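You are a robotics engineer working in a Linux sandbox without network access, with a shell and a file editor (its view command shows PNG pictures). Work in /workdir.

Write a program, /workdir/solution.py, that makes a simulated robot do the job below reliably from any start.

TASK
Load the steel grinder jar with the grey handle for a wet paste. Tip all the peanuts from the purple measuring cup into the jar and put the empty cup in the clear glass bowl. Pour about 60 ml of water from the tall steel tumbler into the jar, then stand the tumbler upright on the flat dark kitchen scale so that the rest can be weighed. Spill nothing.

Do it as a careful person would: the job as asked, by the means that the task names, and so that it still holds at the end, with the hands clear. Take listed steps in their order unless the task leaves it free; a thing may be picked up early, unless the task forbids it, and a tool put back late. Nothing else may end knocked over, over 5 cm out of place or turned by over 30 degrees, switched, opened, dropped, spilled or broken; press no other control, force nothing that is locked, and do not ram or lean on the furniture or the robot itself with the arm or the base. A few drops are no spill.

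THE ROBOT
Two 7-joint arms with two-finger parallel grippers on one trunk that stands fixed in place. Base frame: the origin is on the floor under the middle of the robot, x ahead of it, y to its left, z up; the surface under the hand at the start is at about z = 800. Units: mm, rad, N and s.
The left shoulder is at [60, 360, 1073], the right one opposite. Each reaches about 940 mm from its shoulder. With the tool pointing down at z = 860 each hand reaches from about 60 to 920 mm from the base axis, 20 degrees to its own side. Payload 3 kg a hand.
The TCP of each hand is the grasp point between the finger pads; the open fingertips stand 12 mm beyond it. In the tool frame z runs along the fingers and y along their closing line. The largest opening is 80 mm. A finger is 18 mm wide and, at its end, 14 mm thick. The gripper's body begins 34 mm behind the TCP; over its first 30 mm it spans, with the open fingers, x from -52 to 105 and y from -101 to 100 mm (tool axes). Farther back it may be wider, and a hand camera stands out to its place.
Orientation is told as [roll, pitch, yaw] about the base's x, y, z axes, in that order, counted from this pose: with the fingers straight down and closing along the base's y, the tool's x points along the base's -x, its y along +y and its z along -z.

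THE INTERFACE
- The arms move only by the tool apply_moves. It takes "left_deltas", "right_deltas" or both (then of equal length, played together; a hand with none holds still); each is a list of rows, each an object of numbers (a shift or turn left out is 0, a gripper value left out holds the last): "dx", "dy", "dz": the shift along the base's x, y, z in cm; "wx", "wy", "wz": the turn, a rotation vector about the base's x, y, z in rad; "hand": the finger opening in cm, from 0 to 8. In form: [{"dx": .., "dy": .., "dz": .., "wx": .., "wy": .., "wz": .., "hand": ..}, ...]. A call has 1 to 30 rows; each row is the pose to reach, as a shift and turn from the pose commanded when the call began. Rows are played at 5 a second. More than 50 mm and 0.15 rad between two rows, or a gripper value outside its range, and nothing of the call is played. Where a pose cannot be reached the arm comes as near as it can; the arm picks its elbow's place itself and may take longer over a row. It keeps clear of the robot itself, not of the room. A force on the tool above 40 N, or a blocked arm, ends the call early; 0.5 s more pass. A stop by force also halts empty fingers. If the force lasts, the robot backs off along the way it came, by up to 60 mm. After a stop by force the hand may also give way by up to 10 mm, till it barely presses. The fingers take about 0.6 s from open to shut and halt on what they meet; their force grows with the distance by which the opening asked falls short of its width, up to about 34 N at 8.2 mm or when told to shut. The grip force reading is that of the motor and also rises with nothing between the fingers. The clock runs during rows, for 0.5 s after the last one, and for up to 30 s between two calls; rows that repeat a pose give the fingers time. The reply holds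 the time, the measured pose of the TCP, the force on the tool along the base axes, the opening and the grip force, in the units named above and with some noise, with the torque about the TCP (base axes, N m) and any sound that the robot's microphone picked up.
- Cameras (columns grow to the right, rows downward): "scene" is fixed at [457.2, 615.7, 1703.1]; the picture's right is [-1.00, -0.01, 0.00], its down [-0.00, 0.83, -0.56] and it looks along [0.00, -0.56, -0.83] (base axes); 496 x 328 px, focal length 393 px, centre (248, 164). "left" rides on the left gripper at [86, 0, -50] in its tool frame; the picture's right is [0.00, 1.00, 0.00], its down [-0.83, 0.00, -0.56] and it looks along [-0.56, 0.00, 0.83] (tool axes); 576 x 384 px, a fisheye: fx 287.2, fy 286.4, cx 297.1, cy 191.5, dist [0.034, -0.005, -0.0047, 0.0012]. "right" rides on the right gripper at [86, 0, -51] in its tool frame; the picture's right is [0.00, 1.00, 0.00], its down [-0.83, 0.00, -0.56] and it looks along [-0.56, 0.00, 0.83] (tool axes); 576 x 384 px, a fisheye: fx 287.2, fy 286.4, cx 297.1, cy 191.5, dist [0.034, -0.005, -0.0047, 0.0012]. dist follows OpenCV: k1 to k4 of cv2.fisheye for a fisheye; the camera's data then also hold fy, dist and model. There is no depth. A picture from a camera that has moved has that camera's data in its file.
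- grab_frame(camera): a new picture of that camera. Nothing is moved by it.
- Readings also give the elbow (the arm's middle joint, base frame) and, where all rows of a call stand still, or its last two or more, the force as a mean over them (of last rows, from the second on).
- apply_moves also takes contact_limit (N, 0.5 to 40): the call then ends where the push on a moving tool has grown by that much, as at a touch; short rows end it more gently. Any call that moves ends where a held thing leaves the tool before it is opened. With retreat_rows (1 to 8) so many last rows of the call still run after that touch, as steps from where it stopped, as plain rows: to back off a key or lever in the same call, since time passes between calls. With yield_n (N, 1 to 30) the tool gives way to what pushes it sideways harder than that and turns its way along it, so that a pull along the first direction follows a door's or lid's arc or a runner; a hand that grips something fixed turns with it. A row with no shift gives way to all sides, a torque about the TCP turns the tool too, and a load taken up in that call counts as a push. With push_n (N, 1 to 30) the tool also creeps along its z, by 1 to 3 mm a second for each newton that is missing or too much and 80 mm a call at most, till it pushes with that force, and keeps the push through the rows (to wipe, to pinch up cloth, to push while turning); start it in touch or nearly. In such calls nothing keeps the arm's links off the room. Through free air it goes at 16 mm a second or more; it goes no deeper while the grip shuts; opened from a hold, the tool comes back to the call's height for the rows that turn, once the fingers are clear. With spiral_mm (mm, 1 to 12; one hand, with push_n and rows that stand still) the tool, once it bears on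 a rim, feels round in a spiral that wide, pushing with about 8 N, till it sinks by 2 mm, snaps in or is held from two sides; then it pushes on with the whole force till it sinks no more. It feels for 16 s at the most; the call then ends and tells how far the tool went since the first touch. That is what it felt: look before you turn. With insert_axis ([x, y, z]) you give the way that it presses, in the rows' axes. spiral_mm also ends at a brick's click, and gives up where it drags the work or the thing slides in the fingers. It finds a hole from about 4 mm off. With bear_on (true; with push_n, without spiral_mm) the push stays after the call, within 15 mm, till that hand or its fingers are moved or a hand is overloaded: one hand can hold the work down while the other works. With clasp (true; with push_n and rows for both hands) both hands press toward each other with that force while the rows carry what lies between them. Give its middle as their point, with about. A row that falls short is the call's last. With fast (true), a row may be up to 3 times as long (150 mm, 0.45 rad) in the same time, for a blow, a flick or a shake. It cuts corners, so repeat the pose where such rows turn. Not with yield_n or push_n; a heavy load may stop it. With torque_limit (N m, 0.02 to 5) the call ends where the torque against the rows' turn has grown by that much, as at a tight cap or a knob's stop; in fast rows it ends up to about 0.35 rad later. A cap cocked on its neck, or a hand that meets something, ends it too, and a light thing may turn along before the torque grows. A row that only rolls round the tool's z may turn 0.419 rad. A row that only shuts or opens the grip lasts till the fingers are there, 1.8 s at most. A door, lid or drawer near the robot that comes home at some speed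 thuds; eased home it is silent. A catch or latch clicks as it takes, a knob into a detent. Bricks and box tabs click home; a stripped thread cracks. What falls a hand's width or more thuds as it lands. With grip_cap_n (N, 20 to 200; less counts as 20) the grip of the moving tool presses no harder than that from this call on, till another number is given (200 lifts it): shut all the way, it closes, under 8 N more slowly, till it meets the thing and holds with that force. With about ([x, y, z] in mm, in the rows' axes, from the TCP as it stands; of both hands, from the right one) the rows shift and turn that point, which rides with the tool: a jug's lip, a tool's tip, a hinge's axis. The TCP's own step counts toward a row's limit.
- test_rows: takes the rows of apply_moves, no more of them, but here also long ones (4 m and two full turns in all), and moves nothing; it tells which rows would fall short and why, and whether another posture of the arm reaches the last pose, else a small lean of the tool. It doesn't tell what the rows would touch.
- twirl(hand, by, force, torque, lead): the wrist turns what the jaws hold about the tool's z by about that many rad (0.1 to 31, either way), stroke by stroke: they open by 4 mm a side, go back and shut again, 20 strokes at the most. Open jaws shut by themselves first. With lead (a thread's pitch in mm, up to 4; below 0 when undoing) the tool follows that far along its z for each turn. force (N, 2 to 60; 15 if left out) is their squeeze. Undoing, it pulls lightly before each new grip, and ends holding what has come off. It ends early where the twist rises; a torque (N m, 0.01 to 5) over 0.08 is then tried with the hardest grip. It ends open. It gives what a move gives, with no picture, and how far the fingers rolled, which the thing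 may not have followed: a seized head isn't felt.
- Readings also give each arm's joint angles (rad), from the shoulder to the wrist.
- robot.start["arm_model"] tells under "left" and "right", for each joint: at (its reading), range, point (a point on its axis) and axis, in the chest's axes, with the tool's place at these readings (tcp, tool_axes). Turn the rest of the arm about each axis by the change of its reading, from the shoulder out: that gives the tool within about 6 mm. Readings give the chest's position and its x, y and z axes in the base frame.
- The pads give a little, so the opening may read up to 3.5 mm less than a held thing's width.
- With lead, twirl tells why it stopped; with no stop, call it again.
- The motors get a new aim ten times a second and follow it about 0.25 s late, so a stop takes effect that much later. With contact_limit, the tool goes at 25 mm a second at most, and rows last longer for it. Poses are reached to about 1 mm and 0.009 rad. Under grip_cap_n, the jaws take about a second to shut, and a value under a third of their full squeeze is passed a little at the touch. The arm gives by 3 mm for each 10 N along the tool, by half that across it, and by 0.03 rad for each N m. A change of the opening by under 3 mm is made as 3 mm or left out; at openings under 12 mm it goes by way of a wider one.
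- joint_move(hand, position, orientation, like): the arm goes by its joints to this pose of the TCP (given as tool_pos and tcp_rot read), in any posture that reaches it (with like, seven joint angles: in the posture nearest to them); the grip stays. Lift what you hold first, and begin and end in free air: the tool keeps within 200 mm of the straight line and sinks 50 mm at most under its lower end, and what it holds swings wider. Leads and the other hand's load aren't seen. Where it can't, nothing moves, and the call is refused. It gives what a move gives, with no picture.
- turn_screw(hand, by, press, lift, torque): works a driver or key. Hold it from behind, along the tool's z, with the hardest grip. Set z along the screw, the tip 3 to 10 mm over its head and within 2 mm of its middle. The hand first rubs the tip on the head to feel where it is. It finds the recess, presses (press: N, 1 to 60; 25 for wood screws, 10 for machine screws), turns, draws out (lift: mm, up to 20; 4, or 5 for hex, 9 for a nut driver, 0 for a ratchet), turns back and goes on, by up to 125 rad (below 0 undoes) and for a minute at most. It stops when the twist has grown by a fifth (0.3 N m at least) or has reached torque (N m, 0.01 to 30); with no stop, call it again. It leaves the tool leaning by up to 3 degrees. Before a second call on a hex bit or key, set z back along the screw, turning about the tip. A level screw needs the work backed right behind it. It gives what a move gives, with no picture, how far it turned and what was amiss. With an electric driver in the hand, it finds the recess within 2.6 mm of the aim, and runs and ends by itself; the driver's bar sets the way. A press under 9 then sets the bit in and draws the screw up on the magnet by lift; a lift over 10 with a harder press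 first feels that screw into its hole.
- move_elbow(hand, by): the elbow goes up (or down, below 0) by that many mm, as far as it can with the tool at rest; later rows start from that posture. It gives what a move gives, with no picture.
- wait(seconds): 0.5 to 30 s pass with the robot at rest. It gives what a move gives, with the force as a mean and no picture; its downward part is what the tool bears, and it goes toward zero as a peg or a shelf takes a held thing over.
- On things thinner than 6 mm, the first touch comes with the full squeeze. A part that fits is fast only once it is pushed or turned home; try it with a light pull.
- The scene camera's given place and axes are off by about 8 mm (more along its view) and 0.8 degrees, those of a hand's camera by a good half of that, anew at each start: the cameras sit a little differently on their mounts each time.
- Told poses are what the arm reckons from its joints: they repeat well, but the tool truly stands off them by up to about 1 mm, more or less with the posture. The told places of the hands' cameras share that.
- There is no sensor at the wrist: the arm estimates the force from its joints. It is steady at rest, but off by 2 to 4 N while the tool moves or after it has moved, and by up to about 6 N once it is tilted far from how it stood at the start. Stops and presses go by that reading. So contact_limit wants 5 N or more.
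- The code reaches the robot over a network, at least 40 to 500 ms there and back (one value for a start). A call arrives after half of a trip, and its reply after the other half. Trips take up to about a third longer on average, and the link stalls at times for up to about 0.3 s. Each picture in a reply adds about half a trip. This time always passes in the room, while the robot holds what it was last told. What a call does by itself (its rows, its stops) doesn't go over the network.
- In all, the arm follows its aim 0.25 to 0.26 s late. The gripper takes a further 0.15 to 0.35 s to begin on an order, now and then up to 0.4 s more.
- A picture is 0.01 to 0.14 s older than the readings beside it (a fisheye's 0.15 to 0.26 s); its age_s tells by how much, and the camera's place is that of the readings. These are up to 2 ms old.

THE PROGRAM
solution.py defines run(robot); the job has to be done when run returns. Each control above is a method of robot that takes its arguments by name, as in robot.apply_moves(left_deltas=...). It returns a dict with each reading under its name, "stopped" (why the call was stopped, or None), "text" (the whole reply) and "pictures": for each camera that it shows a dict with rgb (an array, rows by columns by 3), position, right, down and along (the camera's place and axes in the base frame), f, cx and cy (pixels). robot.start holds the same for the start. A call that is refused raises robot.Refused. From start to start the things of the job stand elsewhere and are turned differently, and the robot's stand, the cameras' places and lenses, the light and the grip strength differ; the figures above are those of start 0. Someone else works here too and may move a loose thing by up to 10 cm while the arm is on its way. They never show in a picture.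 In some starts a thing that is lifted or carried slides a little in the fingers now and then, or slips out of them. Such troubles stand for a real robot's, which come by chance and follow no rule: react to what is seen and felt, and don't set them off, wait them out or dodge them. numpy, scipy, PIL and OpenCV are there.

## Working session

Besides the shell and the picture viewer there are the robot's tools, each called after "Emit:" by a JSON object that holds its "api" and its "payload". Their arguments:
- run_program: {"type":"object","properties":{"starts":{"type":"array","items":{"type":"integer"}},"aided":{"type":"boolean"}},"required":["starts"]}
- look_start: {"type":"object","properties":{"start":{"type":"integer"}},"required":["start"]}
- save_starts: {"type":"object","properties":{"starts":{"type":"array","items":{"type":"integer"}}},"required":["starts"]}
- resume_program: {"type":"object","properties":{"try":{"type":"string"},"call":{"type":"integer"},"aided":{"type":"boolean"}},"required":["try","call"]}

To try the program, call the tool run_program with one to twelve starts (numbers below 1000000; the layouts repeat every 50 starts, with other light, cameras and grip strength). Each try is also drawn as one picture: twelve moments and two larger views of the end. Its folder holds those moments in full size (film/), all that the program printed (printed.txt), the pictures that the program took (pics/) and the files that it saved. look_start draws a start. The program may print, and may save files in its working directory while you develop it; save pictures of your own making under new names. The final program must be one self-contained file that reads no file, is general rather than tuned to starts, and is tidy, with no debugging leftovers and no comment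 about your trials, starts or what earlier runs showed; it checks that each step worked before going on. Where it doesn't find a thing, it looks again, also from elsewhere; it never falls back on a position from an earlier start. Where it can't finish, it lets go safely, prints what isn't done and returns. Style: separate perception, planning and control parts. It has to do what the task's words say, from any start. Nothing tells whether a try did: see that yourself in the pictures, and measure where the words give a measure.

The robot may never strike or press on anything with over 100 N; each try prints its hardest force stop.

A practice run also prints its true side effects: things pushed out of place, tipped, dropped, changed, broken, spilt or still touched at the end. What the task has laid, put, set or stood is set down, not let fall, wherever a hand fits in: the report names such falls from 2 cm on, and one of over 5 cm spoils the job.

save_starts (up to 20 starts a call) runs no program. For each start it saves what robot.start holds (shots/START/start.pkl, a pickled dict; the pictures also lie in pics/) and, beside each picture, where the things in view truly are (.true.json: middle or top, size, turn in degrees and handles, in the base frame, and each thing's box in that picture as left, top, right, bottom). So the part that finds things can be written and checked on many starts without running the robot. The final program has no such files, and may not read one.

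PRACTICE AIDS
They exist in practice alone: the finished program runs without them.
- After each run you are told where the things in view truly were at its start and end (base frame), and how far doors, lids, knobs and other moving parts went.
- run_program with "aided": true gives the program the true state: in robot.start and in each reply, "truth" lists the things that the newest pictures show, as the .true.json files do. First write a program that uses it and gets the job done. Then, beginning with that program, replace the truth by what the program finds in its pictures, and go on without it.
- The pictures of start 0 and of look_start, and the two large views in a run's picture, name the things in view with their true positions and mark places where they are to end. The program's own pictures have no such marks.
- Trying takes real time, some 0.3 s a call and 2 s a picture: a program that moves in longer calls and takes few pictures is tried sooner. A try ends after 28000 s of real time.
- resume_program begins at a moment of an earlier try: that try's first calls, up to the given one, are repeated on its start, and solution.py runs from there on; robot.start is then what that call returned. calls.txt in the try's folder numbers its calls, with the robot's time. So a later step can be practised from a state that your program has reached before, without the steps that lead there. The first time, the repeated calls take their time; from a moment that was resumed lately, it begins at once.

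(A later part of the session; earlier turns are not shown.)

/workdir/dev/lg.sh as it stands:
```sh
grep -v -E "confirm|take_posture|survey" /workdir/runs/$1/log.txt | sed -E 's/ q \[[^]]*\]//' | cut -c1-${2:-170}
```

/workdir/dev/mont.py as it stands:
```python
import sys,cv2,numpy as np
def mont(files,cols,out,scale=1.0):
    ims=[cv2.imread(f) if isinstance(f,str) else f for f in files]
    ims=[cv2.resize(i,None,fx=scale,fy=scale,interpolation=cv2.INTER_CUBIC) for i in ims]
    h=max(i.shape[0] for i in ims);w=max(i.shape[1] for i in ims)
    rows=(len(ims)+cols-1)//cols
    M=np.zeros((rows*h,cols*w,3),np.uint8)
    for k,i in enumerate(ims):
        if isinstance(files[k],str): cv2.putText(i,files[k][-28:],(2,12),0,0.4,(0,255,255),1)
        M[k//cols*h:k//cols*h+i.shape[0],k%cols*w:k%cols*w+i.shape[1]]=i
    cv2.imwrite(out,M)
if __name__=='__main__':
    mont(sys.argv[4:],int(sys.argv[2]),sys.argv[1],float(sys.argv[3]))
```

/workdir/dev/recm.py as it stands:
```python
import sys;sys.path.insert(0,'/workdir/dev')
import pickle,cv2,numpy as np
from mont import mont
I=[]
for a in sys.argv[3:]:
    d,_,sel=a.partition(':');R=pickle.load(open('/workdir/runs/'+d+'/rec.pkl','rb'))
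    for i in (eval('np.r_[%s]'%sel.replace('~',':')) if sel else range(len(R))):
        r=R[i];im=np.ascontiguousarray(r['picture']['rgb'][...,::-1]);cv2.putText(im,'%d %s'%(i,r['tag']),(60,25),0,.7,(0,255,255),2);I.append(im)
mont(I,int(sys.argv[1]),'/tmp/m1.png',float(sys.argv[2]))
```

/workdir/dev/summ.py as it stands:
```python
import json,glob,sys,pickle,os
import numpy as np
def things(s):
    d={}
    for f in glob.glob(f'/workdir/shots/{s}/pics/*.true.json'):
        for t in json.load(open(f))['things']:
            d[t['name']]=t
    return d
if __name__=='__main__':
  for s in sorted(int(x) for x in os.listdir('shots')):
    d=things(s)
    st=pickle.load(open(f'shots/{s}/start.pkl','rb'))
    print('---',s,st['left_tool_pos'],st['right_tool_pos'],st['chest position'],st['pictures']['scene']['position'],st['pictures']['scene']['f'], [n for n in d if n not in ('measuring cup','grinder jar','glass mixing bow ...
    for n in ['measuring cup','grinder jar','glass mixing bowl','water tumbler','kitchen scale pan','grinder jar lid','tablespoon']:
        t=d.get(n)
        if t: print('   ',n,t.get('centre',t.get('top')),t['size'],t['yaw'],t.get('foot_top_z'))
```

Emit:
{"api": "run_program", "payload": {"starts": [56,12,8,51,1,6,115,158,166,157], "aided": true}}

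```text
start 56: the program ran to its end; ended at 294 s after 129 calls; force stops 0; side effects: none; picture: runs/025_start56/film.png
truly, at the start (base frame, mm): measuring cup middle [367.0, -79.0, 817.0], turned 110.0 degrees; grinder jar middle [781.0, 13.0, 856.0], turned -24.0 degrees; glass mixing bowl middle [425.0, -305.0, 844.0], turned -151.0 degrees; water tumbler middle [597.0, 43.0, 848.0], turned 111.0 degrees; kitchen scale pan top [478.0, 300.0, 818.0], turned -90.0 degrees; tablespoon middle [721.0, -195.0, 809.0], turned -101.0 degrees; kitchen scale middle [460.0, 300.0, 809.0], turned -90.0 degrees; lid latch middle [715.0, 44.0, 904.0], slid to 0.0 (shut 0.0, open 9.0); coconut slice middle [729.0, -139.0, 811.0], turned -102.0 degrees; kitchen scale tare button middle [374.0, 245.0, 819.0], slid to -0.0 (shut 0.0, open 2.0); coconut slice middle [724.0, -128.0, 806.0], turned -101.0 degrees; coconut slice middle [740.0, -139.0, 808.0], turned -101.0 degrees
truly, at the end (base frame, mm): measuring cup middle [436.0, -290.0, 825.0], turned 18.0 degrees; grinder jar middle [781.0, 13.0, 856.0], turned -24.0 degrees; glass mixing bowl middle [425.0, -305.0, 844.0], turned -151.0 degrees; water tumbler middle [472.0, 297.0, 866.0], turned 142.0 degrees; kitchen scale pan top [478.0, 300.0, 818.0], turned -90.0 degrees
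truly, parts that move: lid latch slides from 0 (shut) to 9 (open) mm: 0 at the start, 0 to 0 on the way, 0 at the end; kitchen scale tare button slides from 0 (shut) to 2 (open) mm: -0 at the start, -0 to -0 on the way, -0 at the end; jar spindle turns from 0 (shut) to 360 (open) degrees: -0 at the start, -0 to -0 on the way, -0 at the end; pulse button slides from 0 (shut) to 4 (open) mm: -0 at the start, -0 to -0 on the way, -0 at the end; speed dial turns from 0 (shut) to 135 (open) degrees: 0 at the start, 0 to 0 on the way, 0 at the end; drive coupler turns from 0 (shut) to 360 (open) degrees: -0 at the start, -0 to -0 on the way, -0 at the end
Poured 58 ml of water.
The job is done.

start 12: the program ran to its end; ended at 389 s after 158 calls; force stops 0; side effects: none; picture: runs/025_start12/film.png
truly, at the start (base frame, mm): measuring cup middle [627.0, -83.0, 817.0], turned 73.0 degrees; grinder jar middle [820.0, 155.0, 856.0], turned 15.0 degrees; glass mixing bowl middle [491.0, -401.0, 844.0], turned 95.0 degrees; water tumbler middle [525.0, 56.0, 848.0], turned 119.0 degrees; kitchen scale pan top [528.0, 300.0, 818.0], turned -90.0 degrees; lid latch middle [749.0, 136.0, 904.0], slid to 0.0 (shut 0.0, open 9.0); kitchen scale tare button middle [424.0, 245.0, 819.0], slid to -0.0 (shut 0.0, open 2.0); kitchen scale middle [510.0, 300.0, 809.0], turned -90.0 degrees
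truly, at the end (base frame, mm): measuring cup middle [488.0, -386.0, 824.0], turned 125.0 degrees; grinder jar middle [820.0, 155.0, 856.0], turned 15.0 degrees; glass mixing bowl middle [491.0, -401.0, 844.0], turned 95.0 degrees; water tumbler middle [520.0, 301.0, 866.0], turned 74.0 degrees; kitchen scale pan top [528.0, 300.0, 818.0], turned -90.0 degrees
truly, parts that move: lid latch slides from 0 (shut) to 9 (open) mm: 0 at the start, 0 to 0 on the way, 0 at the end; kitchen scale tare button slides from 0 (shut) to 2 (open) mm: -0 at the start, -0 to -0 on the way, -0 at the end; pulse button slides from 0 (shut) to 4 (open) mm: -0 at the start, -0 to -0 on the way, -0 at the end; jar spindle turns from 0 (shut) to 360 (open) degrees: -0 at the start, -0.1 to -0 on the way, -0.1 at the end; speed dial turns from 0 (shut) to 135 (open) degrees: 0 at the start, 0 to 0 on the way, 0 at the end; drive coupler turns from 0 (shut) to 360 (open) degrees: -0 at the start, -0 to -0 on the way, -0 at the end
Trying anew: the cup has slid.
Poured 58 ml of water.
The job is done.

start 8: the program ran to its end; ended at 501 s after 176 calls; force stops 0; side effects: none; picture: runs/025_start8/film.png
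truly, at the start (base frame, mm): measuring cup middle [457.0, -187.0, 817.0], turned 45.0 degrees; grinder jar middle [703.0, 32.0, 856.0], turned 102.0 degrees; glass mixing bowl middle [418.0, -422.0, 844.0], turned 148.0 degrees; water tumbler middle [464.0, -34.0, 848.0], turned -69.0 degrees; kitchen scale pan top [478.0, 250.0, 818.0], turned -90.0 degrees; lid latch middle [718.0, -40.0, 904.0], slid to 0.0 (shut 0.0, open 9.0); kitchen scale middle [460.0, 250.0, 809.0], turned -90.0 degrees; tablespoon middle [721.0, -245.0, 809.0], turned -101.0 degrees; kitchen scale tare button middle [374.0, 195.0, 819.0], slid to -0.0 (shut 0.0, open 2.0); coconut slice middle [729.0, -189.0, 811.0], turned -102.0 degrees; grinder jar lid middle [695.0, 285.0, 823.0], turned -90.0 degrees; coconut slice middle [740.0, -190.0, 808.0], turned -101.0 degrees; jar spindle middle [698.0, 54.0, 831.0], turned to -0.0 degrees (shut 0.0, open 360.0); coconut slice middle [724.0, -178.0, 806.0], turned -101.0 degrees
truly, at the end (base frame, mm): measuring cup middle [428.0, -434.0, 824.0], turned -25.0 degrees; grinder jar middle [703.0, 32.0, 856.0], turned 102.0 degrees; glass mixing bowl middle [418.0, -422.0, 844.0], turned 148.0 degrees; water tumbler middle [471.0, 245.0, 866.0], turned -68.0 degrees; kitchen scale pan top [478.0, 250.0, 818.0], turned -90.0 degrees
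truly, parts that move: lid latch slides from 0 (shut) to 9 (open) mm: 0 at the start, 0 to 0 on the way, 0 at the end; kitchen scale tare button slides from 0 (shut) to 2 (open) mm: -0 at the start, -0 to -0 on the way, -0 at the end; jar spindle turns from 0 (shut) to 360 (open) degrees: -0 at the start, -0.1 to -0 on the way, -0.1 at the end; pulse button slides from 0 (shut) to 4 (open) mm: -0 at the start, -0 to -0 on the way, -0 at the end; speed dial turns from 0 (shut) to 135 (open) degrees: 0 at the start, 0 to 0 on the way, 0 at the end; drive coupler turns from 0 (shut) to 360 (open) degrees: -0 at the start, -0 to -0 on the way, -0 at the end
Poured 59 ml of water.
The job is done.

start 51: the program ran to its end; ended at 464 s after 197 calls; force stops 0; side effects: none; picture: runs/025_start51/film.png
truly, at the start (base frame, mm): measuring cup middle [384.0, 9.0, 817.0], turned -100.0 degrees; grinder jar middle [716.0, 128.0, 856.0], turned -48.0 degrees; glass mixing bowl middle [378.0, -222.0, 844.0], turned 4.0 degrees; water tumbler middle [545.0, 99.0, 848.0], turned 101.0 degrees; kitchen scale pan top [428.0, 350.0, 818.0], turned -90.0 degrees; lid latch middle [667.0, 182.0, 904.0], slid to 0.0 (shut 0.0, open 9.0)
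truly, at the end (base frame, mm): measuring cup middle [393.0, -217.0, 824.0], turned 50.0 degrees; grinder jar middle [716.0, 128.0, 856.0], turned -48.0 degrees; glass mixing bowl middle [378.0, -222.0, 844.0], turned 4.0 degrees; water tumbler middle [430.0, 348.0, 866.0], turned 123.0 degrees
truly, parts that move: lid latch slides from 0 (shut) to 9 (open) mm: 0 at the start, 0 to 0 on the way, 0 at the end; jar spindle turns from 0 (shut) to 360 (open) degrees: -0 at the start, -0 to -0 on the way, -0 at the end; pulse button slides from 0 (shut) to 4 (open) mm: -0 at the start, -0 to -0 on the way, -0 at the end; kitchen scale tare button slides from 0 (shut) to 2 (open) mm: -0 at the start, -0 to -0 on the way, -0 at the end; drive coupler turns from 0 (shut) to 360 (open) degrees: -0 at the start, -0 to -0 on the way, -0 at the end; speed dial turns from 0 (shut) to 135 (open) degrees: 0 at the start, 0 to 0 on the way, 0 at the end
Trying anew: there are still peanuts in the cup.
Trying anew: the left arm was stopped.
Trying anew: the fingers are empty.
The tumbler has slipped out of the fingers.
Poured 59 ml of water.
The job is done.

start 1: the program ran to its end; ended at 305 s after 125 calls; force stops 0; side effects: none; picture: runs/025_start1/film.png
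truly, at the start (base frame, mm): measuring cup middle [384.0, 9.0, 817.0], turned -100.0 degrees; grinder jar middle [716.0, 128.0, 856.0], turned -48.0 degrees; glass mixing bowl middle [378.0, -222.0, 844.0], turned 4.0 degrees; water tumbler middle [545.0, 99.0, 848.0], turned 101.0 degrees; kitchen scale pan top [428.0, 350.0, 818.0], turned -90.0 degrees; lid latch middle [667.0, 182.0, 904.0], slid to 0.0 (shut 0.0, open 9.0)
truly, at the end (base frame, mm): measuring cup middle [396.0, -221.0, 826.0], turned -33.0 degrees; grinder jar middle [716.0, 128.0, 856.0], turned -48.0 degrees; glass mixing bowl middle [378.0, -222.0, 844.0], turned 4.0 degrees; water tumbler middle [431.0, 350.0, 866.0], turned 133.0 degrees; kitchen scale pan top [428.0, 350.0, 818.0], turned -90.0 degrees
truly, parts that move: lid latch slides from 0 (shut) to 9 (open) mm: 0 at the start, 0 to 0 on the way, 0 at the end; jar spindle turns from 0 (shut) to 360 (open) degrees: -0 at the start, -0 to -0 on the way, -0 at the end; pulse button slides from 0 (shut) to 4 (open) mm: -0 at the start, -0 to -0 on the way, -0 at the end; kitchen scale tare button slides from 0 (shut) to 2 (open) mm: -0 at the start, -0 to -0 on the way, -0 at the end; speed dial turns from 0 (shut) to 135 (open) degrees: 0 at the start, 0 to 0 on the way, 0 at the end
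Poured 60 ml of water.
The job is done.

start 6: the program ran to its end; ended at 336 s after 141 calls; force stops 0; side effects: none; picture: runs/025_start6/film.png
truly, at the start (base frame, mm): measuring cup middle [367.0, -79.0, 817.0], turned 110.0 degrees; grinder jar middle [781.0, 13.0, 856.0], turned -24.0 degrees; glass mixing bowl middle [425.0, -305.0, 844.0], turned -151.0 degrees; water tumbler middle [597.0, 43.0, 848.0], turned 111.0 degrees; kitchen scale pan top [478.0, 300.0, 818.0], turned -90.0 degrees; lid latch middle [715.0, 44.0, 904.0], slid to 0.0 (shut 0.0, open 9.0); kitchen scale middle [460.0, 300.0, 809.0], turned -90.0 degrees; kitchen scale tare button middle [374.0, 245.0, 819.0], slid to -0.0 (shut 0.0, open 2.0); tablespoon middle [721.0, -195.0, 809.0], turned -101.0 degrees; coconut slice middle [729.0, -139.0, 811.0], turned -102.0 degrees; coconut slice middle [724.0, -128.0, 806.0], turned -101.0 degrees; coconut slice middle [740.0, -139.0, 808.0], turned -101.0 degrees
truly, at the end (base frame, mm): measuring cup middle [421.0, -284.0, 827.0], turned 60.0 degrees; grinder jar middle [781.0, 13.0, 856.0], turned -24.0 degrees; glass mixing bowl middle [425.0, -305.0, 844.0], turned -151.0 degrees; water tumbler middle [473.0, 296.0, 866.0], turned 156.0 degrees; kitchen scale pan top [478.0, 300.0, 818.0], turned -90.0 degrees
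truly, parts that move: lid latch slides from 0 (shut) to 9 (open) mm: 0 at the start, 0 to 0 on the way, 0 at the end; kitchen scale tare button slides from 0 (shut) to 2 (open) mm: -0 at the start, -0 to -0 on the way, -0 at the end; jar spindle turns from 0 (shut) to 360 (open) degrees: -0 at the start, -0 to -0 on the way, -0 at the end; pulse button slides from 0 (shut) to 4 (open) mm: -0 at the start, -0 to -0 on the way, -0 at the end; speed dial turns from 0 (shut) to 135 (open) degrees: 0 at the start, 0 to 0 on the way, 0 at the end; drive coupler turns from 0 (shut) to 360 (open) degrees: -0 at the start, -0 to -0 on the way, -0 at the end
Trying anew: there are still peanuts in the cup.
Poured 61 ml of water.
The job is done.

start 115: the program ran to its end; ended at 357 s after 152 calls; force stops 0; side effects: none; picture: runs/025_start115/film.png
truly, at the start (base frame, mm): measuring cup middle [418.0, -28.0, 817.0], turned -174.0 degrees; grinder jar middle [708.0, 110.0, 856.0], turned -40.0 degrees; glass mixing bowl middle [383.0, -494.0, 844.0], turned 8.0 degrees; water tumbler middle [661.0, -47.0, 848.0], turned 2.0 degrees; kitchen scale pan top [428.0, 300.0, 818.0], turned -90.0 degrees; lid latch middle [653.0, 157.0, 904.0], slid to 0.0 (shut 0.0, open 9.0); tablespoon middle [671.0, -195.0, 809.0], turned -101.0 degrees; coconut slice middle [679.0, -139.0, 811.0], turned -102.0 degrees; coconut slice middle [674.0, -128.0, 806.0], turned -101.0 degrees; coconut slice middle [690.0, -139.0, 808.0], turned -101.0 degrees
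truly, at the end (base frame, mm): measuring cup middle [401.0, -473.0, 832.0], turned 6.0 degrees; grinder jar middle [708.0, 110.0, 856.0], turned -40.0 degrees; glass mixing bowl middle [383.0, -494.0, 844.0], turned 8.0 degrees; water tumbler middle [431.0, 299.0, 866.0], turned 77.0 degrees; kitchen scale pan top [428.0, 300.0, 818.0], turned -90.0 degrees
truly, parts that move: lid latch slides from 0 (shut) to 9 (open) mm: 0 at the start, 0 to 0 on the way, 0 at the end; jar spindle turns from 0 (shut) to 360 (open) degrees: -0 at the start, -0 to -0 on the way, -0 at the end; kitchen scale tare button slides from 0 (shut) to 2 (open) mm: -0 at the start, -0 to -0 on the way, -0 at the end; pulse button slides from 0 (shut) to 4 (open) mm: -0 at the start, -0 to -0 on the way, -0 at the end; speed dial turns from 0 (shut) to 135 (open) degrees: 0 at the start, 0 to 0 on the way, 0 at the end
Poured 61 ml of water.
The job is done.

start 158: the program ran to its end; ended at 523 s after 176 calls; force stops 0; side effects: none; picture: runs/025_start158/film.png
truly, at the start (base frame, mm): measuring cup middle [457.0, -187.0, 817.0], turned 45.0 degrees; grinder jar middle [703.0, 32.0, 856.0], turned 102.0 degrees; glass mixing bowl middle [418.0, -422.0, 844.0], turned 148.0 degrees; water tumbler middle [464.0, -34.0, 848.0], turned -69.0 degrees; kitchen scale pan top [478.0, 250.0, 818.0], turned -90.0 degrees; kitchen scale middle [460.0, 250.0, 809.0], turned -90.0 degrees; lid latch middle [718.0, -40.0, 904.0], slid to 0.0 (shut 0.0, open 9.0); kitchen scale tare button middle [374.0, 195.0, 819.0], slid to -0.0 (shut 0.0, open 2.0); grinder jar lid middle [695.0, 285.0, 823.0], turned -90.0 degrees; jar spindle middle [698.0, 54.0, 831.0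], turned to -0.0 degrees (shut 0.0, open 360.0)
truly, at the end (base frame, mm): measuring cup middle [427.0, -434.0, 824.0], turned -29.0 degrees; grinder jar middle [703.0, 32.0, 856.0], turned 102.0 degrees; glass mixing bowl middle [418.0, -422.0, 844.0], turned 148.0 degrees; water tumbler middle [473.0, 249.0, 866.0], turned -65.0 degrees; kitchen scale pan top [478.0, 250.0, 818.0], turned -90.0 degrees
truly, parts that move: lid latch slides from 0 (shut) to 9 (open) mm: 0 at the start, 0 to 0 on the way, 0 at the end; kitchen scale tare button slides from 0 (shut) to 2 (open) mm: -0 at the start, -0 to -0 on the way, -0 at the end; jar spindle turns from 0 (shut) to 360 (open) degrees: -0 at the start, -0 to -0 on the way, -0 at the end; pulse button slides from 0 (shut) to 4 (open) mm: -0 at the start, -0 to -0 on the way, -0 at the end; speed dial turns from 0 (shut) to 135 (open) degrees: 0 at the start, 0 to 0 on the way, 0 at the end; drive coupler turns from 0 (shut) to 360 (open) degrees: -0 at the start, -0 to -0 on the way, -0 at the end
Poured 58 ml of water.
The job is done.

start 166: the program ran to its end; ended at 312 s after 125 calls; force stops 0; side effects: none; picture: runs/025_start166/film.png
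truly, at the start (base frame, mm): measuring cup middle [524.0, -84.0, 817.0], turned 167.0 degrees; grinder jar middle [730.0, 92.0, 856.0], turned -176.0 degrees; glass mixing bowl middle [359.0, -389.0, 844.0], turned -6.0 degrees; water tumbler middle [466.0, 128.0, 848.0], turned -176.0 degrees; kitchen scale pan top [428.0, 300.0, 818.0], turned -90.0 degrees; tablespoon middle [671.0, -195.0, 809.0], turned -101.0 degrees; coconut slice middle [679.0, -139.0, 811.0], turned -102.0 degrees; coconut slice middle [690.0, -139.0, 808.0], turned -101.0 degrees; coconut slice middle [674.0, -128.0, 806.0], turned -101.0 degrees; lid latch middle [803.0, 97.0, 904.0], slid to 0.0 (shut 0.0, open 9.0); dough ball middle [605.0, -460.0, 816.0]; dough ball middle [664.0, -501.0, 817.0]
truly, at the end (base frame, mm): measuring cup middle [349.0, -375.0, 826.0], turned 89.0 degrees; grinder jar middle [730.0, 92.0, 856.0], turned -176.0 degrees; glass mixing bowl middle [359.0, -389.0, 844.0], turned -6.0 degrees; water tumbler middle [427.0, 301.0, 866.0], turned -169.0 degrees; kitchen scale pan top [428.0, 300.0, 818.0], turned -90.0 degrees
truly, parts that move: lid latch slides from 0 (shut) to 9 (open) mm: 0 at the start, 0 to 0 on the way, 0 at the end; jar spindle turns from 0 (shut) to 360 (open) degrees: -0 at the start, -0 to -0 on the way, -0 at the end; pulse button slides from 0 (shut) to 4 (open) mm: -0 at the start, -0 to -0 on the way, -0 at the end; drive coupler turns from 0 (shut) to 360 (open) degrees: -0 at the start, -0 to -0 on the way, -0 at the end; speed dial turns from 0 (shut) to 135 (open) degrees: 0 at the start, 0 to 0 on the way, 0 at the end; kitchen scale tare button slides from 0 (shut) to 2 (open) mm: -0 at the start, -0 to -0 on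 the way, -0 at the end
Poured 59 ml of water.
The job is done.

start 157: the program ran to its end; ended at 223 s after 76 calls; force stops 0; side effects: none; picture: runs/025_start157/film.png
truly, at the start (base frame, mm): measuring cup middle [395.0, -13.0, 817.0], turned 114.0 degrees; grinder jar middle [671.0, -26.0, 856.0], turned -70.0 degrees; glass mixing bowl middle [340.0, -234.0, 844.0], turned 176.0 degrees; water tumbler middle [597.0, 164.0, 848.0], turned -166.0 degrees; kitchen scale pan top [428.0, 250.0, 818.0], turned -90.0 degrees; tablespoon middle [671.0, -245.0, 809.0], turned -101.0 degrees; coconut slice middle [679.0, -189.0, 811.0], turned -102.0 degrees; coconut slice middle [674.0, -178.0, 806.0], turned -101.0 degrees; coconut slice middle [690.0, -189.0, 808.0], turned -101.0 degrees; pulse button middle [790.0, 381.0, 874.0], slid to -0.0 (shut 0.0, open 4.0); drive coupler middle [890.0, 420.0, 954.0], turned to -0.0 degrees (shut 0.0, open 360.0); grinder jar lid middle [645.0, 285.0, 823.0], turned -90.0 degrees; speed dial middle [785.0, 435.0, 868.0], turned to 0.0 degrees (shut 0.0, open 135.0); steel bowl middle [615.0, 450.0, 828.0], turned -90.0 degrees; lid latch middle [646.0, 43.0, 904.0], slid to 0.0 (shut 0.0, open 9.0); dough ball middle [605.0, -510.0, 816.0]
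truly, at the end (base frame, mm): measuring cup middle [567.0, 14.0, 817.0], turned 100.0 degrees; grinder jar middle [671.0, -26.0, 856.0], turned -70.0 degrees; glass mixing bowl middle [340.0, -234.0, 844.0], turned 176.0 degrees; water tumbler middle [597.0, 164.0, 848.0], turned -166.0 degrees; kitchen scale pan top [428.0, 250.0, 818.0], turned -90.0 degrees
truly, parts that move: pulse button slides from 0 (shut) to 4 (open) mm: -0 at the start, -0 to -0 on the way, -0 at the end; drive coupler turns from 0 (shut) to 360 (open) degrees: -0 at the start, -0 to -0 on the way, -0 at the end; speed dial turns from 0 (shut) to 135 (open) degrees: 0 at the start, 0 to 0 on the way, 0 at the end; lid latch slides from 0 (shut) to 9 (open) mm: 0 at the start, 0 to 0 on the way, 0 at the end; jar spindle turns from 0 (shut) to 360 (open) degrees: -0 at the start, -0 to -0 on the way, -0 at the end; kitchen scale tare button slides from 0 (shut) to 2 (open) mm: -0 at the start, -0 to -0 on the way, -0 at the end
Trying anew: the right arm was stopped.
Trying anew: the fingers are empty.
The cup has slipped out of the fingers.
Stopping: found no safe way to handle the cup.
Not done: tipping the peanuts into the jar; putting the cup in the bowl; pouring the water into the jar; standing the tumbler on the scale.
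```

```bash
cd /workdir; sh dev/lg.sh 025_start157 210 | tail -50; echo; sh dev/lg.sh 025_start51 210 | grep -n -B12 -A25 "fingers\|stopped\|left the" | tail -70
```

```text
  15.2 calibrate [] [ 1.21 -3.81  2.53 -0.01  0.   -0.  ] () 
  36.2 calibrate [] [  0.18   1.44 -10.19  -0.    -0.    -0.01] () 
  36.2 locate ['jar'] <678.5 -46.7 800.0 yaw 108.0 tilt 0.0> ((jar, locate, 0.77)) 
  36.2 locate ['tumbler'] <596.2 163.9 800.0 yaw 0.0 tilt 0.0> ((tumbler, locate, 0.77)) 
  36.2 locate ['bowl'] <341.4 -233.7 800.0 yaw 0.0 tilt 0.0> ((bowl, locate, 0.80)) 
  36.2 locate ['cup'] <409.8 -44.4 800.0 yaw -65.8 tilt 0.0> ((cup, locate, 0.61)) 
  36.2 locate ['scale'] <404.0 249.0 800.0 yaw -0.0 tilt 0.0> ((scale, locate, 0.77)) 
  67.7 best_pick ['cup'] (Pick right 0.3 <409.8 -44.4 800.0 yaw -65.8 tilt 0.0> Grip L-0 lean36 [ 0.98  0.08 -0.05  2.25 -0.58  1.21 -0.75], False) () 
 110.8 PIC 6 ['take_stock', 'pick_up'] ([395.0, -13.0, 817.0], 114.0, 0)
 113.0   pick_up r [409.1, -43.4, 891.8] w 80.0 F [-0.8, 1.4, 0.3] 
 114.3 PIC 7 ['aim_anew', 'pick_up'] ([395.0, -13.0, 817.0], 114.0, 0)
 115.9   pick_up r [409.6, -46.5, 875.2] w 80.0 F [-2.1, 1.3, -1.1] 
 118.6   feel<pick_up r [409.5, -45.9, 834.0] w 80.0 F [-1.2, 1.7, -1.2] 
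 120.5   set_opening<pick_up r [409.5, -45.9, 834.0] w 56.4 F [-1.2, 1.8, -1.3] 
 123.5   pick_up r [409.6, -46.7, 973.4] w 56.4 F [-2.2, 3.3, -3.8] 
 123.5 route ['right'] Route 1.4 [ 255.    0. -100.    0.] [ 0.6   0.33 -0.12  2.03 -0.91  0.38 -1.77] () 
 136.6   travel r [587.0, -44.2, 973.7] w 46.5 F [-1.5, 2.9, -2.7] stopped in row 10 (right hand): the held thing left the tool; the commanded pose is now the measured one
 140.2   recover r [409.0, -46.5, 972.9] w 0.0 F [-0.4, 1.1, -1.7] 
 140.2 route ['right'] Route 1.4 [ 255.    0. -100.    0.] [ 0.57  0.33 -0.08  2.03 -0.92  0.39 -1.75] () 
 154.6   travel r [649.8, -44.3, 973.4] w 0.0 F [-1.4, 1.9, -0.5] 
 155.9 PIC 8 ['take_stock'] ([567.0, 14.0, 817.0], 100.0, 0)
 157.2   recover r [650.1, -44.3, 973.5] w 0.0 F [-1.4, 2.3, -0.5] 
 159.0   set_opening<recover r [650.1, -44.3, 973.5] w 79.8 F [-1.1, 2.4, -0.4] 
 161.2   seek<recover r [590.0, -39.4, 1082.4] w 79.8 F [-0.9, 2.0, -0.1] 
 162.4 PIC 9 ['seek', 'recover'] ([567.0, 14.0, 817.0], 100.0, 0)
 164.7   seek<recover r [649.6, -43.9, 972.9] w 79.8 F [-1.5, 4.8, -0.4] 
 164.7 locate ['cup'] <573.9 -22.4 800.0 yaw -81.4 tilt 0.0> ((cup, locate, 0.74)) 
 164.7 best_pick ['cup'] (None, False) () 
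 205.8   inspect<finish l [649.8, 269.8, 1100.3] w 80.0 F [0.2, 0.4, -2.7] 
 209.3   inspect<finish l [649.3, 30.1, 1099.6] w 80.0 F [-0.6, 1.3, -2.4] 
 212.7   inspect<finish l [649.7, -170.0, 1100.2] w 80.0 F [-1.3, 0.6, -3.7] 
 217.6   inspect<finish l [329.5, 248.6, 999.7] w 80.0 F [-0.3, -0.1, -2.0] 
 223.3 real 842.1761991977692

53- 226.9   feel<set_down<put_away l [375.1, -249.5, 850.6] w 56.3 F [1.3, -2.8, -0.9] 
54- 228.4   set_opening<let_go<set_down<put_away l [375.5, -249.6, 849.7] w 70.3 F [1.3, -1.5, -1.0] 
55- 230.9   rise<let_go<set_down<put_away l [375.6, -248.5, 950.0] w 70.3 F [0.3, -0.3, -3.1] 
56- 232.4 PIC 16 ['put_away'] ([393.0, -217.0, 824.0], 50.0, 2)
57- 232.4 cup_shows_in [] True () 
58- 232.4 best_pick ['tumbler'] (Pick left 0.0 <545.6 99.0 800.0 yaw 90.0 tilt 0.0> Grip L-0 lean34 [ 0.71  0.27 -0.06  1.85 -0.45  1.43 -0.77], False) () 
59- 247.7 PIC 17 ['take_stock', 'pick_up'] ([545.0, 99.0, 848.0], 101.0, 0)
60- 250.1   pick_up l [545.5, 98.5, 939.2] w 80.1 F [-0.8, 0.0, -1.0] 
61- 251.5 PIC 18 ['aim_anew', 'pick_up'] ([545.0, 99.0, 848.0], 101.0, 0)
62- 253.4   pick_up l [545.6, 98.8, 923.0] w 80.1 F [-0.2, -1.1, 0.2] 
63- 256.4   feel<pick_up l [545.8, 98.3, 881.3] w 80.1 F [-0.8, -0.3, -0.9] 
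64- 258.4   set_opening<pick_up l [545.6, 98.3, 881.2] w 69.2 F [-1.2, -0.2, -0.2] 
65: 260.7   pick_up l [545.2, 98.2, 991.8] w 59.4 F [0.4, -1.2, -0.7] stopped in row 9 (left hand): the held thing left the tool; the commanded pose is now the measured one
66- 262.2   recover l [546.1, 98.5, 1021.2] w 0.0 F [-0.6, 0.1, -1.9] 
67- 262.2 route ['left'] Route 0.3 [60.  0.  0.  0.] [ 0.58  0.56 -0.05  1.45 -0.61  1.21 -1.31] () 
68- 269.2   travel l [712.5, 78.4, 1020.3] w 0.0 F [1.0, -0.9, -1.6] 
69- 270.6 PIC 19 ['take_stock'] ([538.0, 97.0, 848.0], 109.0, 0)
70- 272.3   recover l [712.3, 78.4, 1020.8] w 0.0 F [0.7, -0.6, -1.1] 
71- 274.0   set_opening<recover l [712.3, 78.4, 1020.8] w 80.1 F [0.6, -0.6, -1.2] 
72- 276.4   seek<recover l [682.4, 27.0, 1130.7] w 80.1 F [1.8, -1.4, -1.4] 
73- 277.8 PIC 20 ['seek', 'recover'] ([538.0, 97.0, 848.0], 109.0, 0)
74- 280.4   seek<recover l [712.6, 78.9, 1021.4] w 80.1 F [0.5, -0.7, -0.6] 
75- 280.4 locate ['tumbler'] None ((tumbler, locate, 0.17)) 
76- 283.0   seek<recover l [636.9, -50.8, 1091.1] w 80.1 F [-0.1, -0.3, -1.6] 
77- 284.5 PIC 21 ['seek', 'recover'] ([538.0, 97.0, 848.0], 109.0, 0)
78- 287.4   seek<recover l [712.1, 79.2, 1020.6] w 80.1 F [1.7, -0.5, -1.2] 
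79- 287.4 locate ['tumbler'] None ((tumbler, locate, 0.08)) 
80- 289.8   seek<recover l [608.4, 139.1, 1090.8] w 80.1 F [1.6, -2.1, -0.5] 
81- 291.2 PIC 22 ['seek', 'recover'] ([538.0, 97.0, 848.0], 109.0, 0)
82- 294.1   seek<recover l [712.5, 78.8, 1020.7] w 80.1 F [1.6, -0.4, -0.6] 
83- 294.1 locate ['tumbler'] None ((tumbler, locate, 0.08)) 
84- 296.5   seek<recover l [762.7, 165.2, 1090.7] w 80.1 F [1.5, -1.1, -2.4] 
85- 297.9 PIC 23 ['seek', 'recover'] ([538.0, 97.0, 848.0], 109.0, 0)
86- 300.6   seek<recover l [712.5, 78.5, 1020.4] w 80.1 F [2.0, -0.3, 0.0] 
87- 300.6 locate ['tumbler'] None ((tumbler, locate, 0.08)) 
88- 302.5   seek<recover l [712.3, 78.9, 1080.5] w 80.1 F [1.3, -1.6, -0.4] 
89- 303.9 PIC 24 ['seek', 'recover'] ([538.0, 97.0, 848.0], 109.0, 0)
90- 306.0   seek<recover l [712.5, 79.1, 1021.5] w 80.1 F [2.1, -1.7, 0.2] 
--
114- 407.2   tilt<pour_water l [713.0, 80.5, 998.7] w 70.6 F [0.2, -0.3, -3.4] 
115- 408.6 PIC 36 ['water_left', 'pour_water'] ([714.0, 82.0, 966.0], 64.0, 1)
116- 408.6 measure_water [] (<714.8 80.7 919.2 yaw 60.0 tilt 0.0>, 96.67) ((0.70, 0.99), 0.95, (0.70, 0.99), 0.95) 
117- 411.0    l [713.3, 80.2, 1019.9] w 70.6 F [0.1, -0.7, -4.3] 
118- 411.0 route ['left'] Route 0.2 <422.0 348.0 818.0 yaw 120.0 tilt 0.0> [ 0.43 -0.25 -0.17  2.47 -0.45  1.4  -0.59] () 
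119- 415.7   travel l [421.5, 346.4, 1019.9] w 70.6 F [-0.5, -1.7, -3.7] 
120- 417.1 PIC 37 ['take_stock', 'put_away'] ([421.0, 348.0, 986.0], 123.0, 1)
121- 417.1 held_pose ['tumbler'] <422.7 347.7 939.5 yaw 119.8 tilt -0.1> ((0.70, 1.00)) rel <-0.5 -0.3 -0.3 yaw -0.0 tilt -0.0>
122- 419.4   set_down<put_away l [431.0, 346.3, 942.2] w 70.6 F [-0.2, -2.6, -1.9] 
123- 420.9 PIC 38 ['set_down', 'put_away'] ([430.0, 348.0, 909.0], 123.0, 1)
124- 420.9 held_pose ['tumbler'] <432.2 347.9 862.7 yaw 119.8 tilt -0.1> ((0.70, 1.00)) rel <-0.5 -0.7 -0.0 yaw -0.0 tilt -0.0>
125- 423.2   set_down<put_away l [430.8, 345.8, 910.0] w 70.6 F [-1.2, 0.0, -1.5] 
126: 425.6   feel<set_down<put_away l [431.1, 346.4, 899.1] w 70.6 F [-0.7, -1.3, -0.3] stopped in row 8 (left hand): the force on the tool changed by as much as was asked; the commanded pose now lies on the row's 
127- 427.1   set_opening<let_go<set_down<put_away l [431.1, 346.4, 899.1] w 80.1 F [-0.4, -1.4, -0.7] 
128- 429.6   rise<let_go<set_down<put_away l [430.3, 346.5, 999.3] w 80.1 F [-0.2, -0.5, -1.2] 
129- 431.1 PIC 39 ['put_away'] ([430.0, 348.0, 866.0], 123.0, 0)
130- 431.1 held_pose ['tumbler'] <431.4 348.1 818.4 yaw 120.0 tilt -0.0> ((1.00, 1.00)) rel <-0.1 -0.4 0.4 yaw -0.0 tilt -0.0>
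131- 443.4   inspect<finish l [649.4, 269.6, 1100.5] w 80.1 F [-0.9, -1.7, -1.2] 
132- 447.5   inspect<finish l [649.2, 29.0, 1100.1] w 80.1 F [-1.0, -1.4, -1.3] 
133- 451.4   inspect<finish l [649.7, -170.9, 1100.4] w 80.1 F [-0.7, -2.3, -0.3] 
134- 457.4   inspect<finish l [337.2, 347.5, 999.8] w 80.1 F [-0.6, -2.9, -0.7] 
135- 463.5 real 1173.1264526844025
```

```bash
cd /workdir/dev; python3 sp.py 025
```

```text
025_start1 ['240. 0. 0. 0.', '60. 0. 0. 0.'] ['155.24', '95.29'] [(0, 744, 7), (0, 536, 117), (1, 718, 206)]
025_start115 ['105. 0. 100. 4.29', '60. 0. 0. 0.'] ['156.18', '95.43'] [(1, 942, 119), (2, 672, -24), (0, 707, 1)]
025_start12 ['105. 20. 100. 16.07', '105. 0. 100. 11.07', '75. 20. 0. 0.'] ['157.58', '99.44'] [(2, 512, 51), (2, 535, 45), (0, 961, 178)]
025_start157 [' 255. 0. -100. 0.', ' 255. 0. -100. 0.'] [] [(2, 643, -42), (1, 726, -84), (1, 930, -41)]
025_start158 ['120. 0. 100. 0.', '60. 0. 0. 0.'] ['155.77', '98.22'] [(1, 696, -114), (2, 696, -113), (2, 758, -22)]
025_start166 ['120. 0. 100. 0.', '60. 0. 0. 0.'] ['158.67', '100.14'] [(1, 705, 70), (0, 759, 64), (2, 326, -341)]
025_start51 ['240. 0. 0. 0.', '240. 0. 0. 5.', '60. 0. 0. 0.', '60. 0. 0. 0.'] ['155.56', '96.67'] [(0, 533, 71), (0, 937, 41), (0, 560, 119)]
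025_start56 [' 270. -20. -100. 15.71', '60. 40. 0. 0.'] ['153.01', '94.69'] [(1, 574, 57), (0, 992, 182), (0, 582, 4)]
025_start6 [' 270. -20. -100. 15.71', ' 270. -20. -100. 17.14', '60. 40. 0. 0.'] ['155.16', '93.87'] [(2, 661, -309), (1, 908, -21), (2, 805, 55)]
025_start8 ['120. 0. 100. 0.', '60. 0. 0. 0.'] ['157.66', '98.23'] [(0, 440, -37), (1, 464, 274), (1, 484, -19)]
```

View /tmp/m1.png

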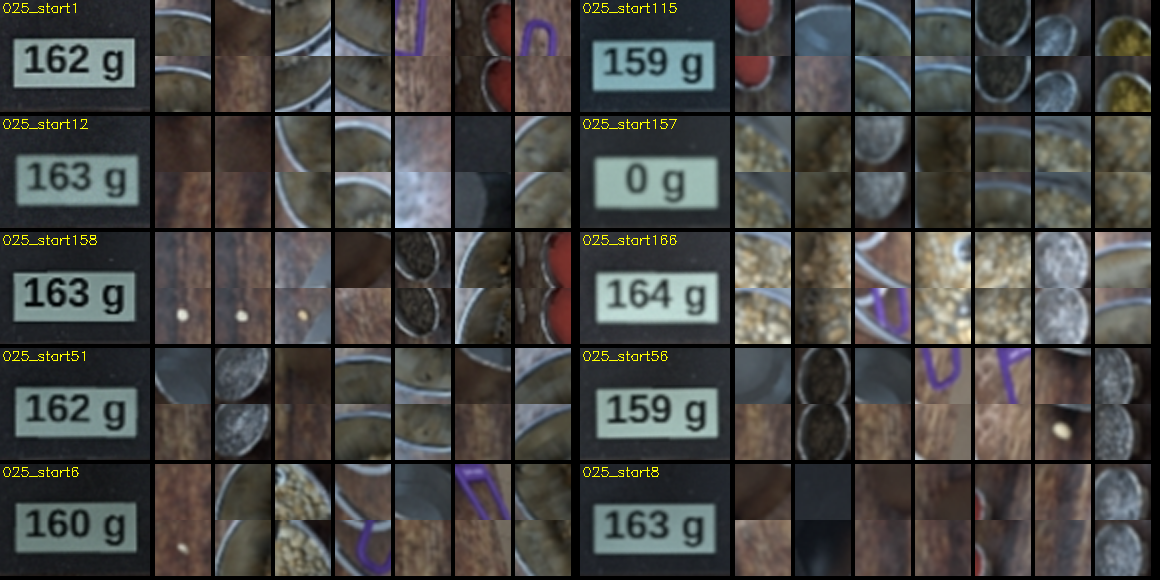

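```bash
cd /workdir/dev; cat lib.py; python3 recm.py 2 1 025_start157:7,9; cp /tmp/m1.png /tmp/m2.png; python3 - <<'EOF'
from lib import *
R=pickle.load(open('/workdir/runs/025_start56/ins.pkl','rb'))
I=[np.asarray(r['picture']['rgb'],np.uint8)[...,::-1] for r in R]
a=cv2.imread('/tmp/m2.png')
cv2.imwrite('/tmp/m1.png',np.vstack([a,np.hstack([I[3],I[4]])]))
EOF
```

```text
import sys,pickle,time,glob,json,os
sys.path.insert(0,'/workdir/dev')
os.environ['OMP_NUM_THREADS']='1';os.environ['OPENBLAS_NUM_THREADS']='1'
for f in sorted(glob.glob('/workdir/src/[a-d]_*.py')): exec(compile(open(f).read(),f,'exec'))
np.set_printoptions(precision=2,suppress=True,linewidth=200)
import summ
from mont import mont
def truth_things(d):
    T={}
    if 'measuring cup' in d: t=d['measuring cup'];T['cup']=standing(*t['centre'][:2],(t['yaw']+180)*DEG)@shift(35.7)
    if 'grinder jar' in d: t=d['grinder jar'];T['jar']=standing(*t['centre'][:2],(t['yaw']+180)*DEG)@shift(-23)
    if 'glass mixing bowl' in d: T['bowl']=standing(*d['glass mixing bowl']['centre'][:2])
    if 'water tumbler' in d: T['tumbler']=standing(*d['water tumbler']['centre'][:2])
    if 'kitchen scale pan' in d: t=d['kitchen scale pan'];T['scale']=standing(*t['top'][:2],(t['yaw']+90)*DEG)@shift(-18)
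    return T
def layout(s): return truth_things(summ.things(s))
def mkchains(s=0):
    st=pickle.load(open(f'/workdir/shots/{s}/start.pkl','rb'))
    return {k:Chain(v,shift(0,0,1073)) for k,v in st['arm_model'].items()}
def oldrec(run):
    "snaps.pkl of the early runs as records"
    out=[];TR={}
    for t,c,r in pickle.load(open(f'/workdir/runs/{run}/snaps.pkl','rb')):
        if c=='scene': continue
        p=r['pictures'][c];TR.update({x['name']:x for x in r['truth']})
        st=pickle.load(open('/workdir/shots/0/start.pkl','rb'))
        def cp(p): return twist(np.r_[p['position'],Rotation.from_matrix(np.transpose([p[k] for k in('right','down','along')])).as_rotvec()])
        tool0=twist(np.r_[st[c+'_tool_pos'],Rotation.from_euler('xyz',st[c+'_tcp_rot']).as_rotvec()])@TOOL_DOWN
        w=80 if t in('s','pre','at') else (70.5 if '007' in run else 35)
        out.append(dict(tag=t,side=c,picture=p,tool=cp(p)@np.linalg.inv(cp(st['pictures'][c]))@tool0,width=w,truth=dict(TR)))
    return out
def rec(run):
    f=f'/workdir/runs/{run}/rec.pkl'
    R=pickle.load(open(f,'rb')) if os.path.exists(f) else oldrec(run);W={}
    for r in R:
        if r['side'] not in W: W[r['side']]=mkview(r).white
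        r['white']=W[r['side']]
    return R
def allruns(lo='016'):
    return sorted(d.split('/')[-1] for d in glob.glob('/workdir/runs/0*') if os.path.exists(d+'/rec.pkl') and d.split('/')[-1]>lo)
def mkview(r,m=np.zeros(6)): return View(r['picture'],r['tool'],r['width'],m,r.get('white'))
def mounts(run,R,redo=False):
    f=f'/tmp/mount_{run}.pkl'
    if redo or not os.path.exists(f):
        M={}
        for side in('left','right'):
            V=[mkview(r) for r in R if r['side']==side and (r['tag']=='s' or ('start0' in run and run<'009' and r['tag'] in('pre',)))][:4]
            if V: M[side]=calibrate(V,np.zeros(6))
        pickle.dump(M,open(f,'wb'))
    return pickle.load(open(f,'rb'))
```

View /tmp/m1.png

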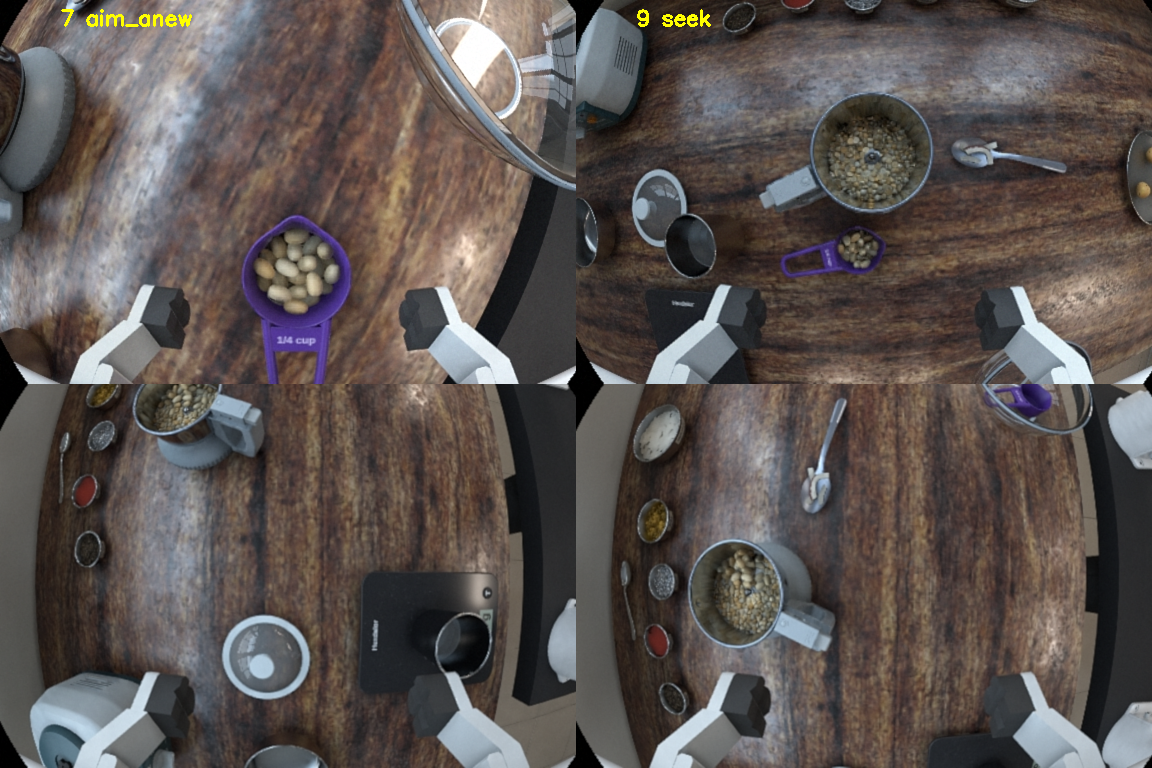

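```bash
cd /workdir/dev; python3 - <<'EOF'
from lib import *
out=[]
for run in ('025_start56','025_start6','025_start158'):
    R=pickle.load(open(f'/workdir/runs/{run}/ins.pkl','rb'))
    I=[np.asarray(r['picture']['rgb'],np.uint8)[...,::-1] for r in R]
    out.append(I[5])
R=pickle.load(open(f'/workdir/runs/025_start157/ins.pkl','rb'));out.append(np.asarray(R[4]['picture']['rgb'],np.uint8)[...,::-1])
cv2.imwrite('/tmp/m1.png',cv2.resize(np.vstack([np.hstack(out[:2]),np.hstack(out[2:])]),None,fx=1.4,fy=1.4,interpolation=cv2.INTER_CUBIC))
EOF
```

```text
(no output)
```

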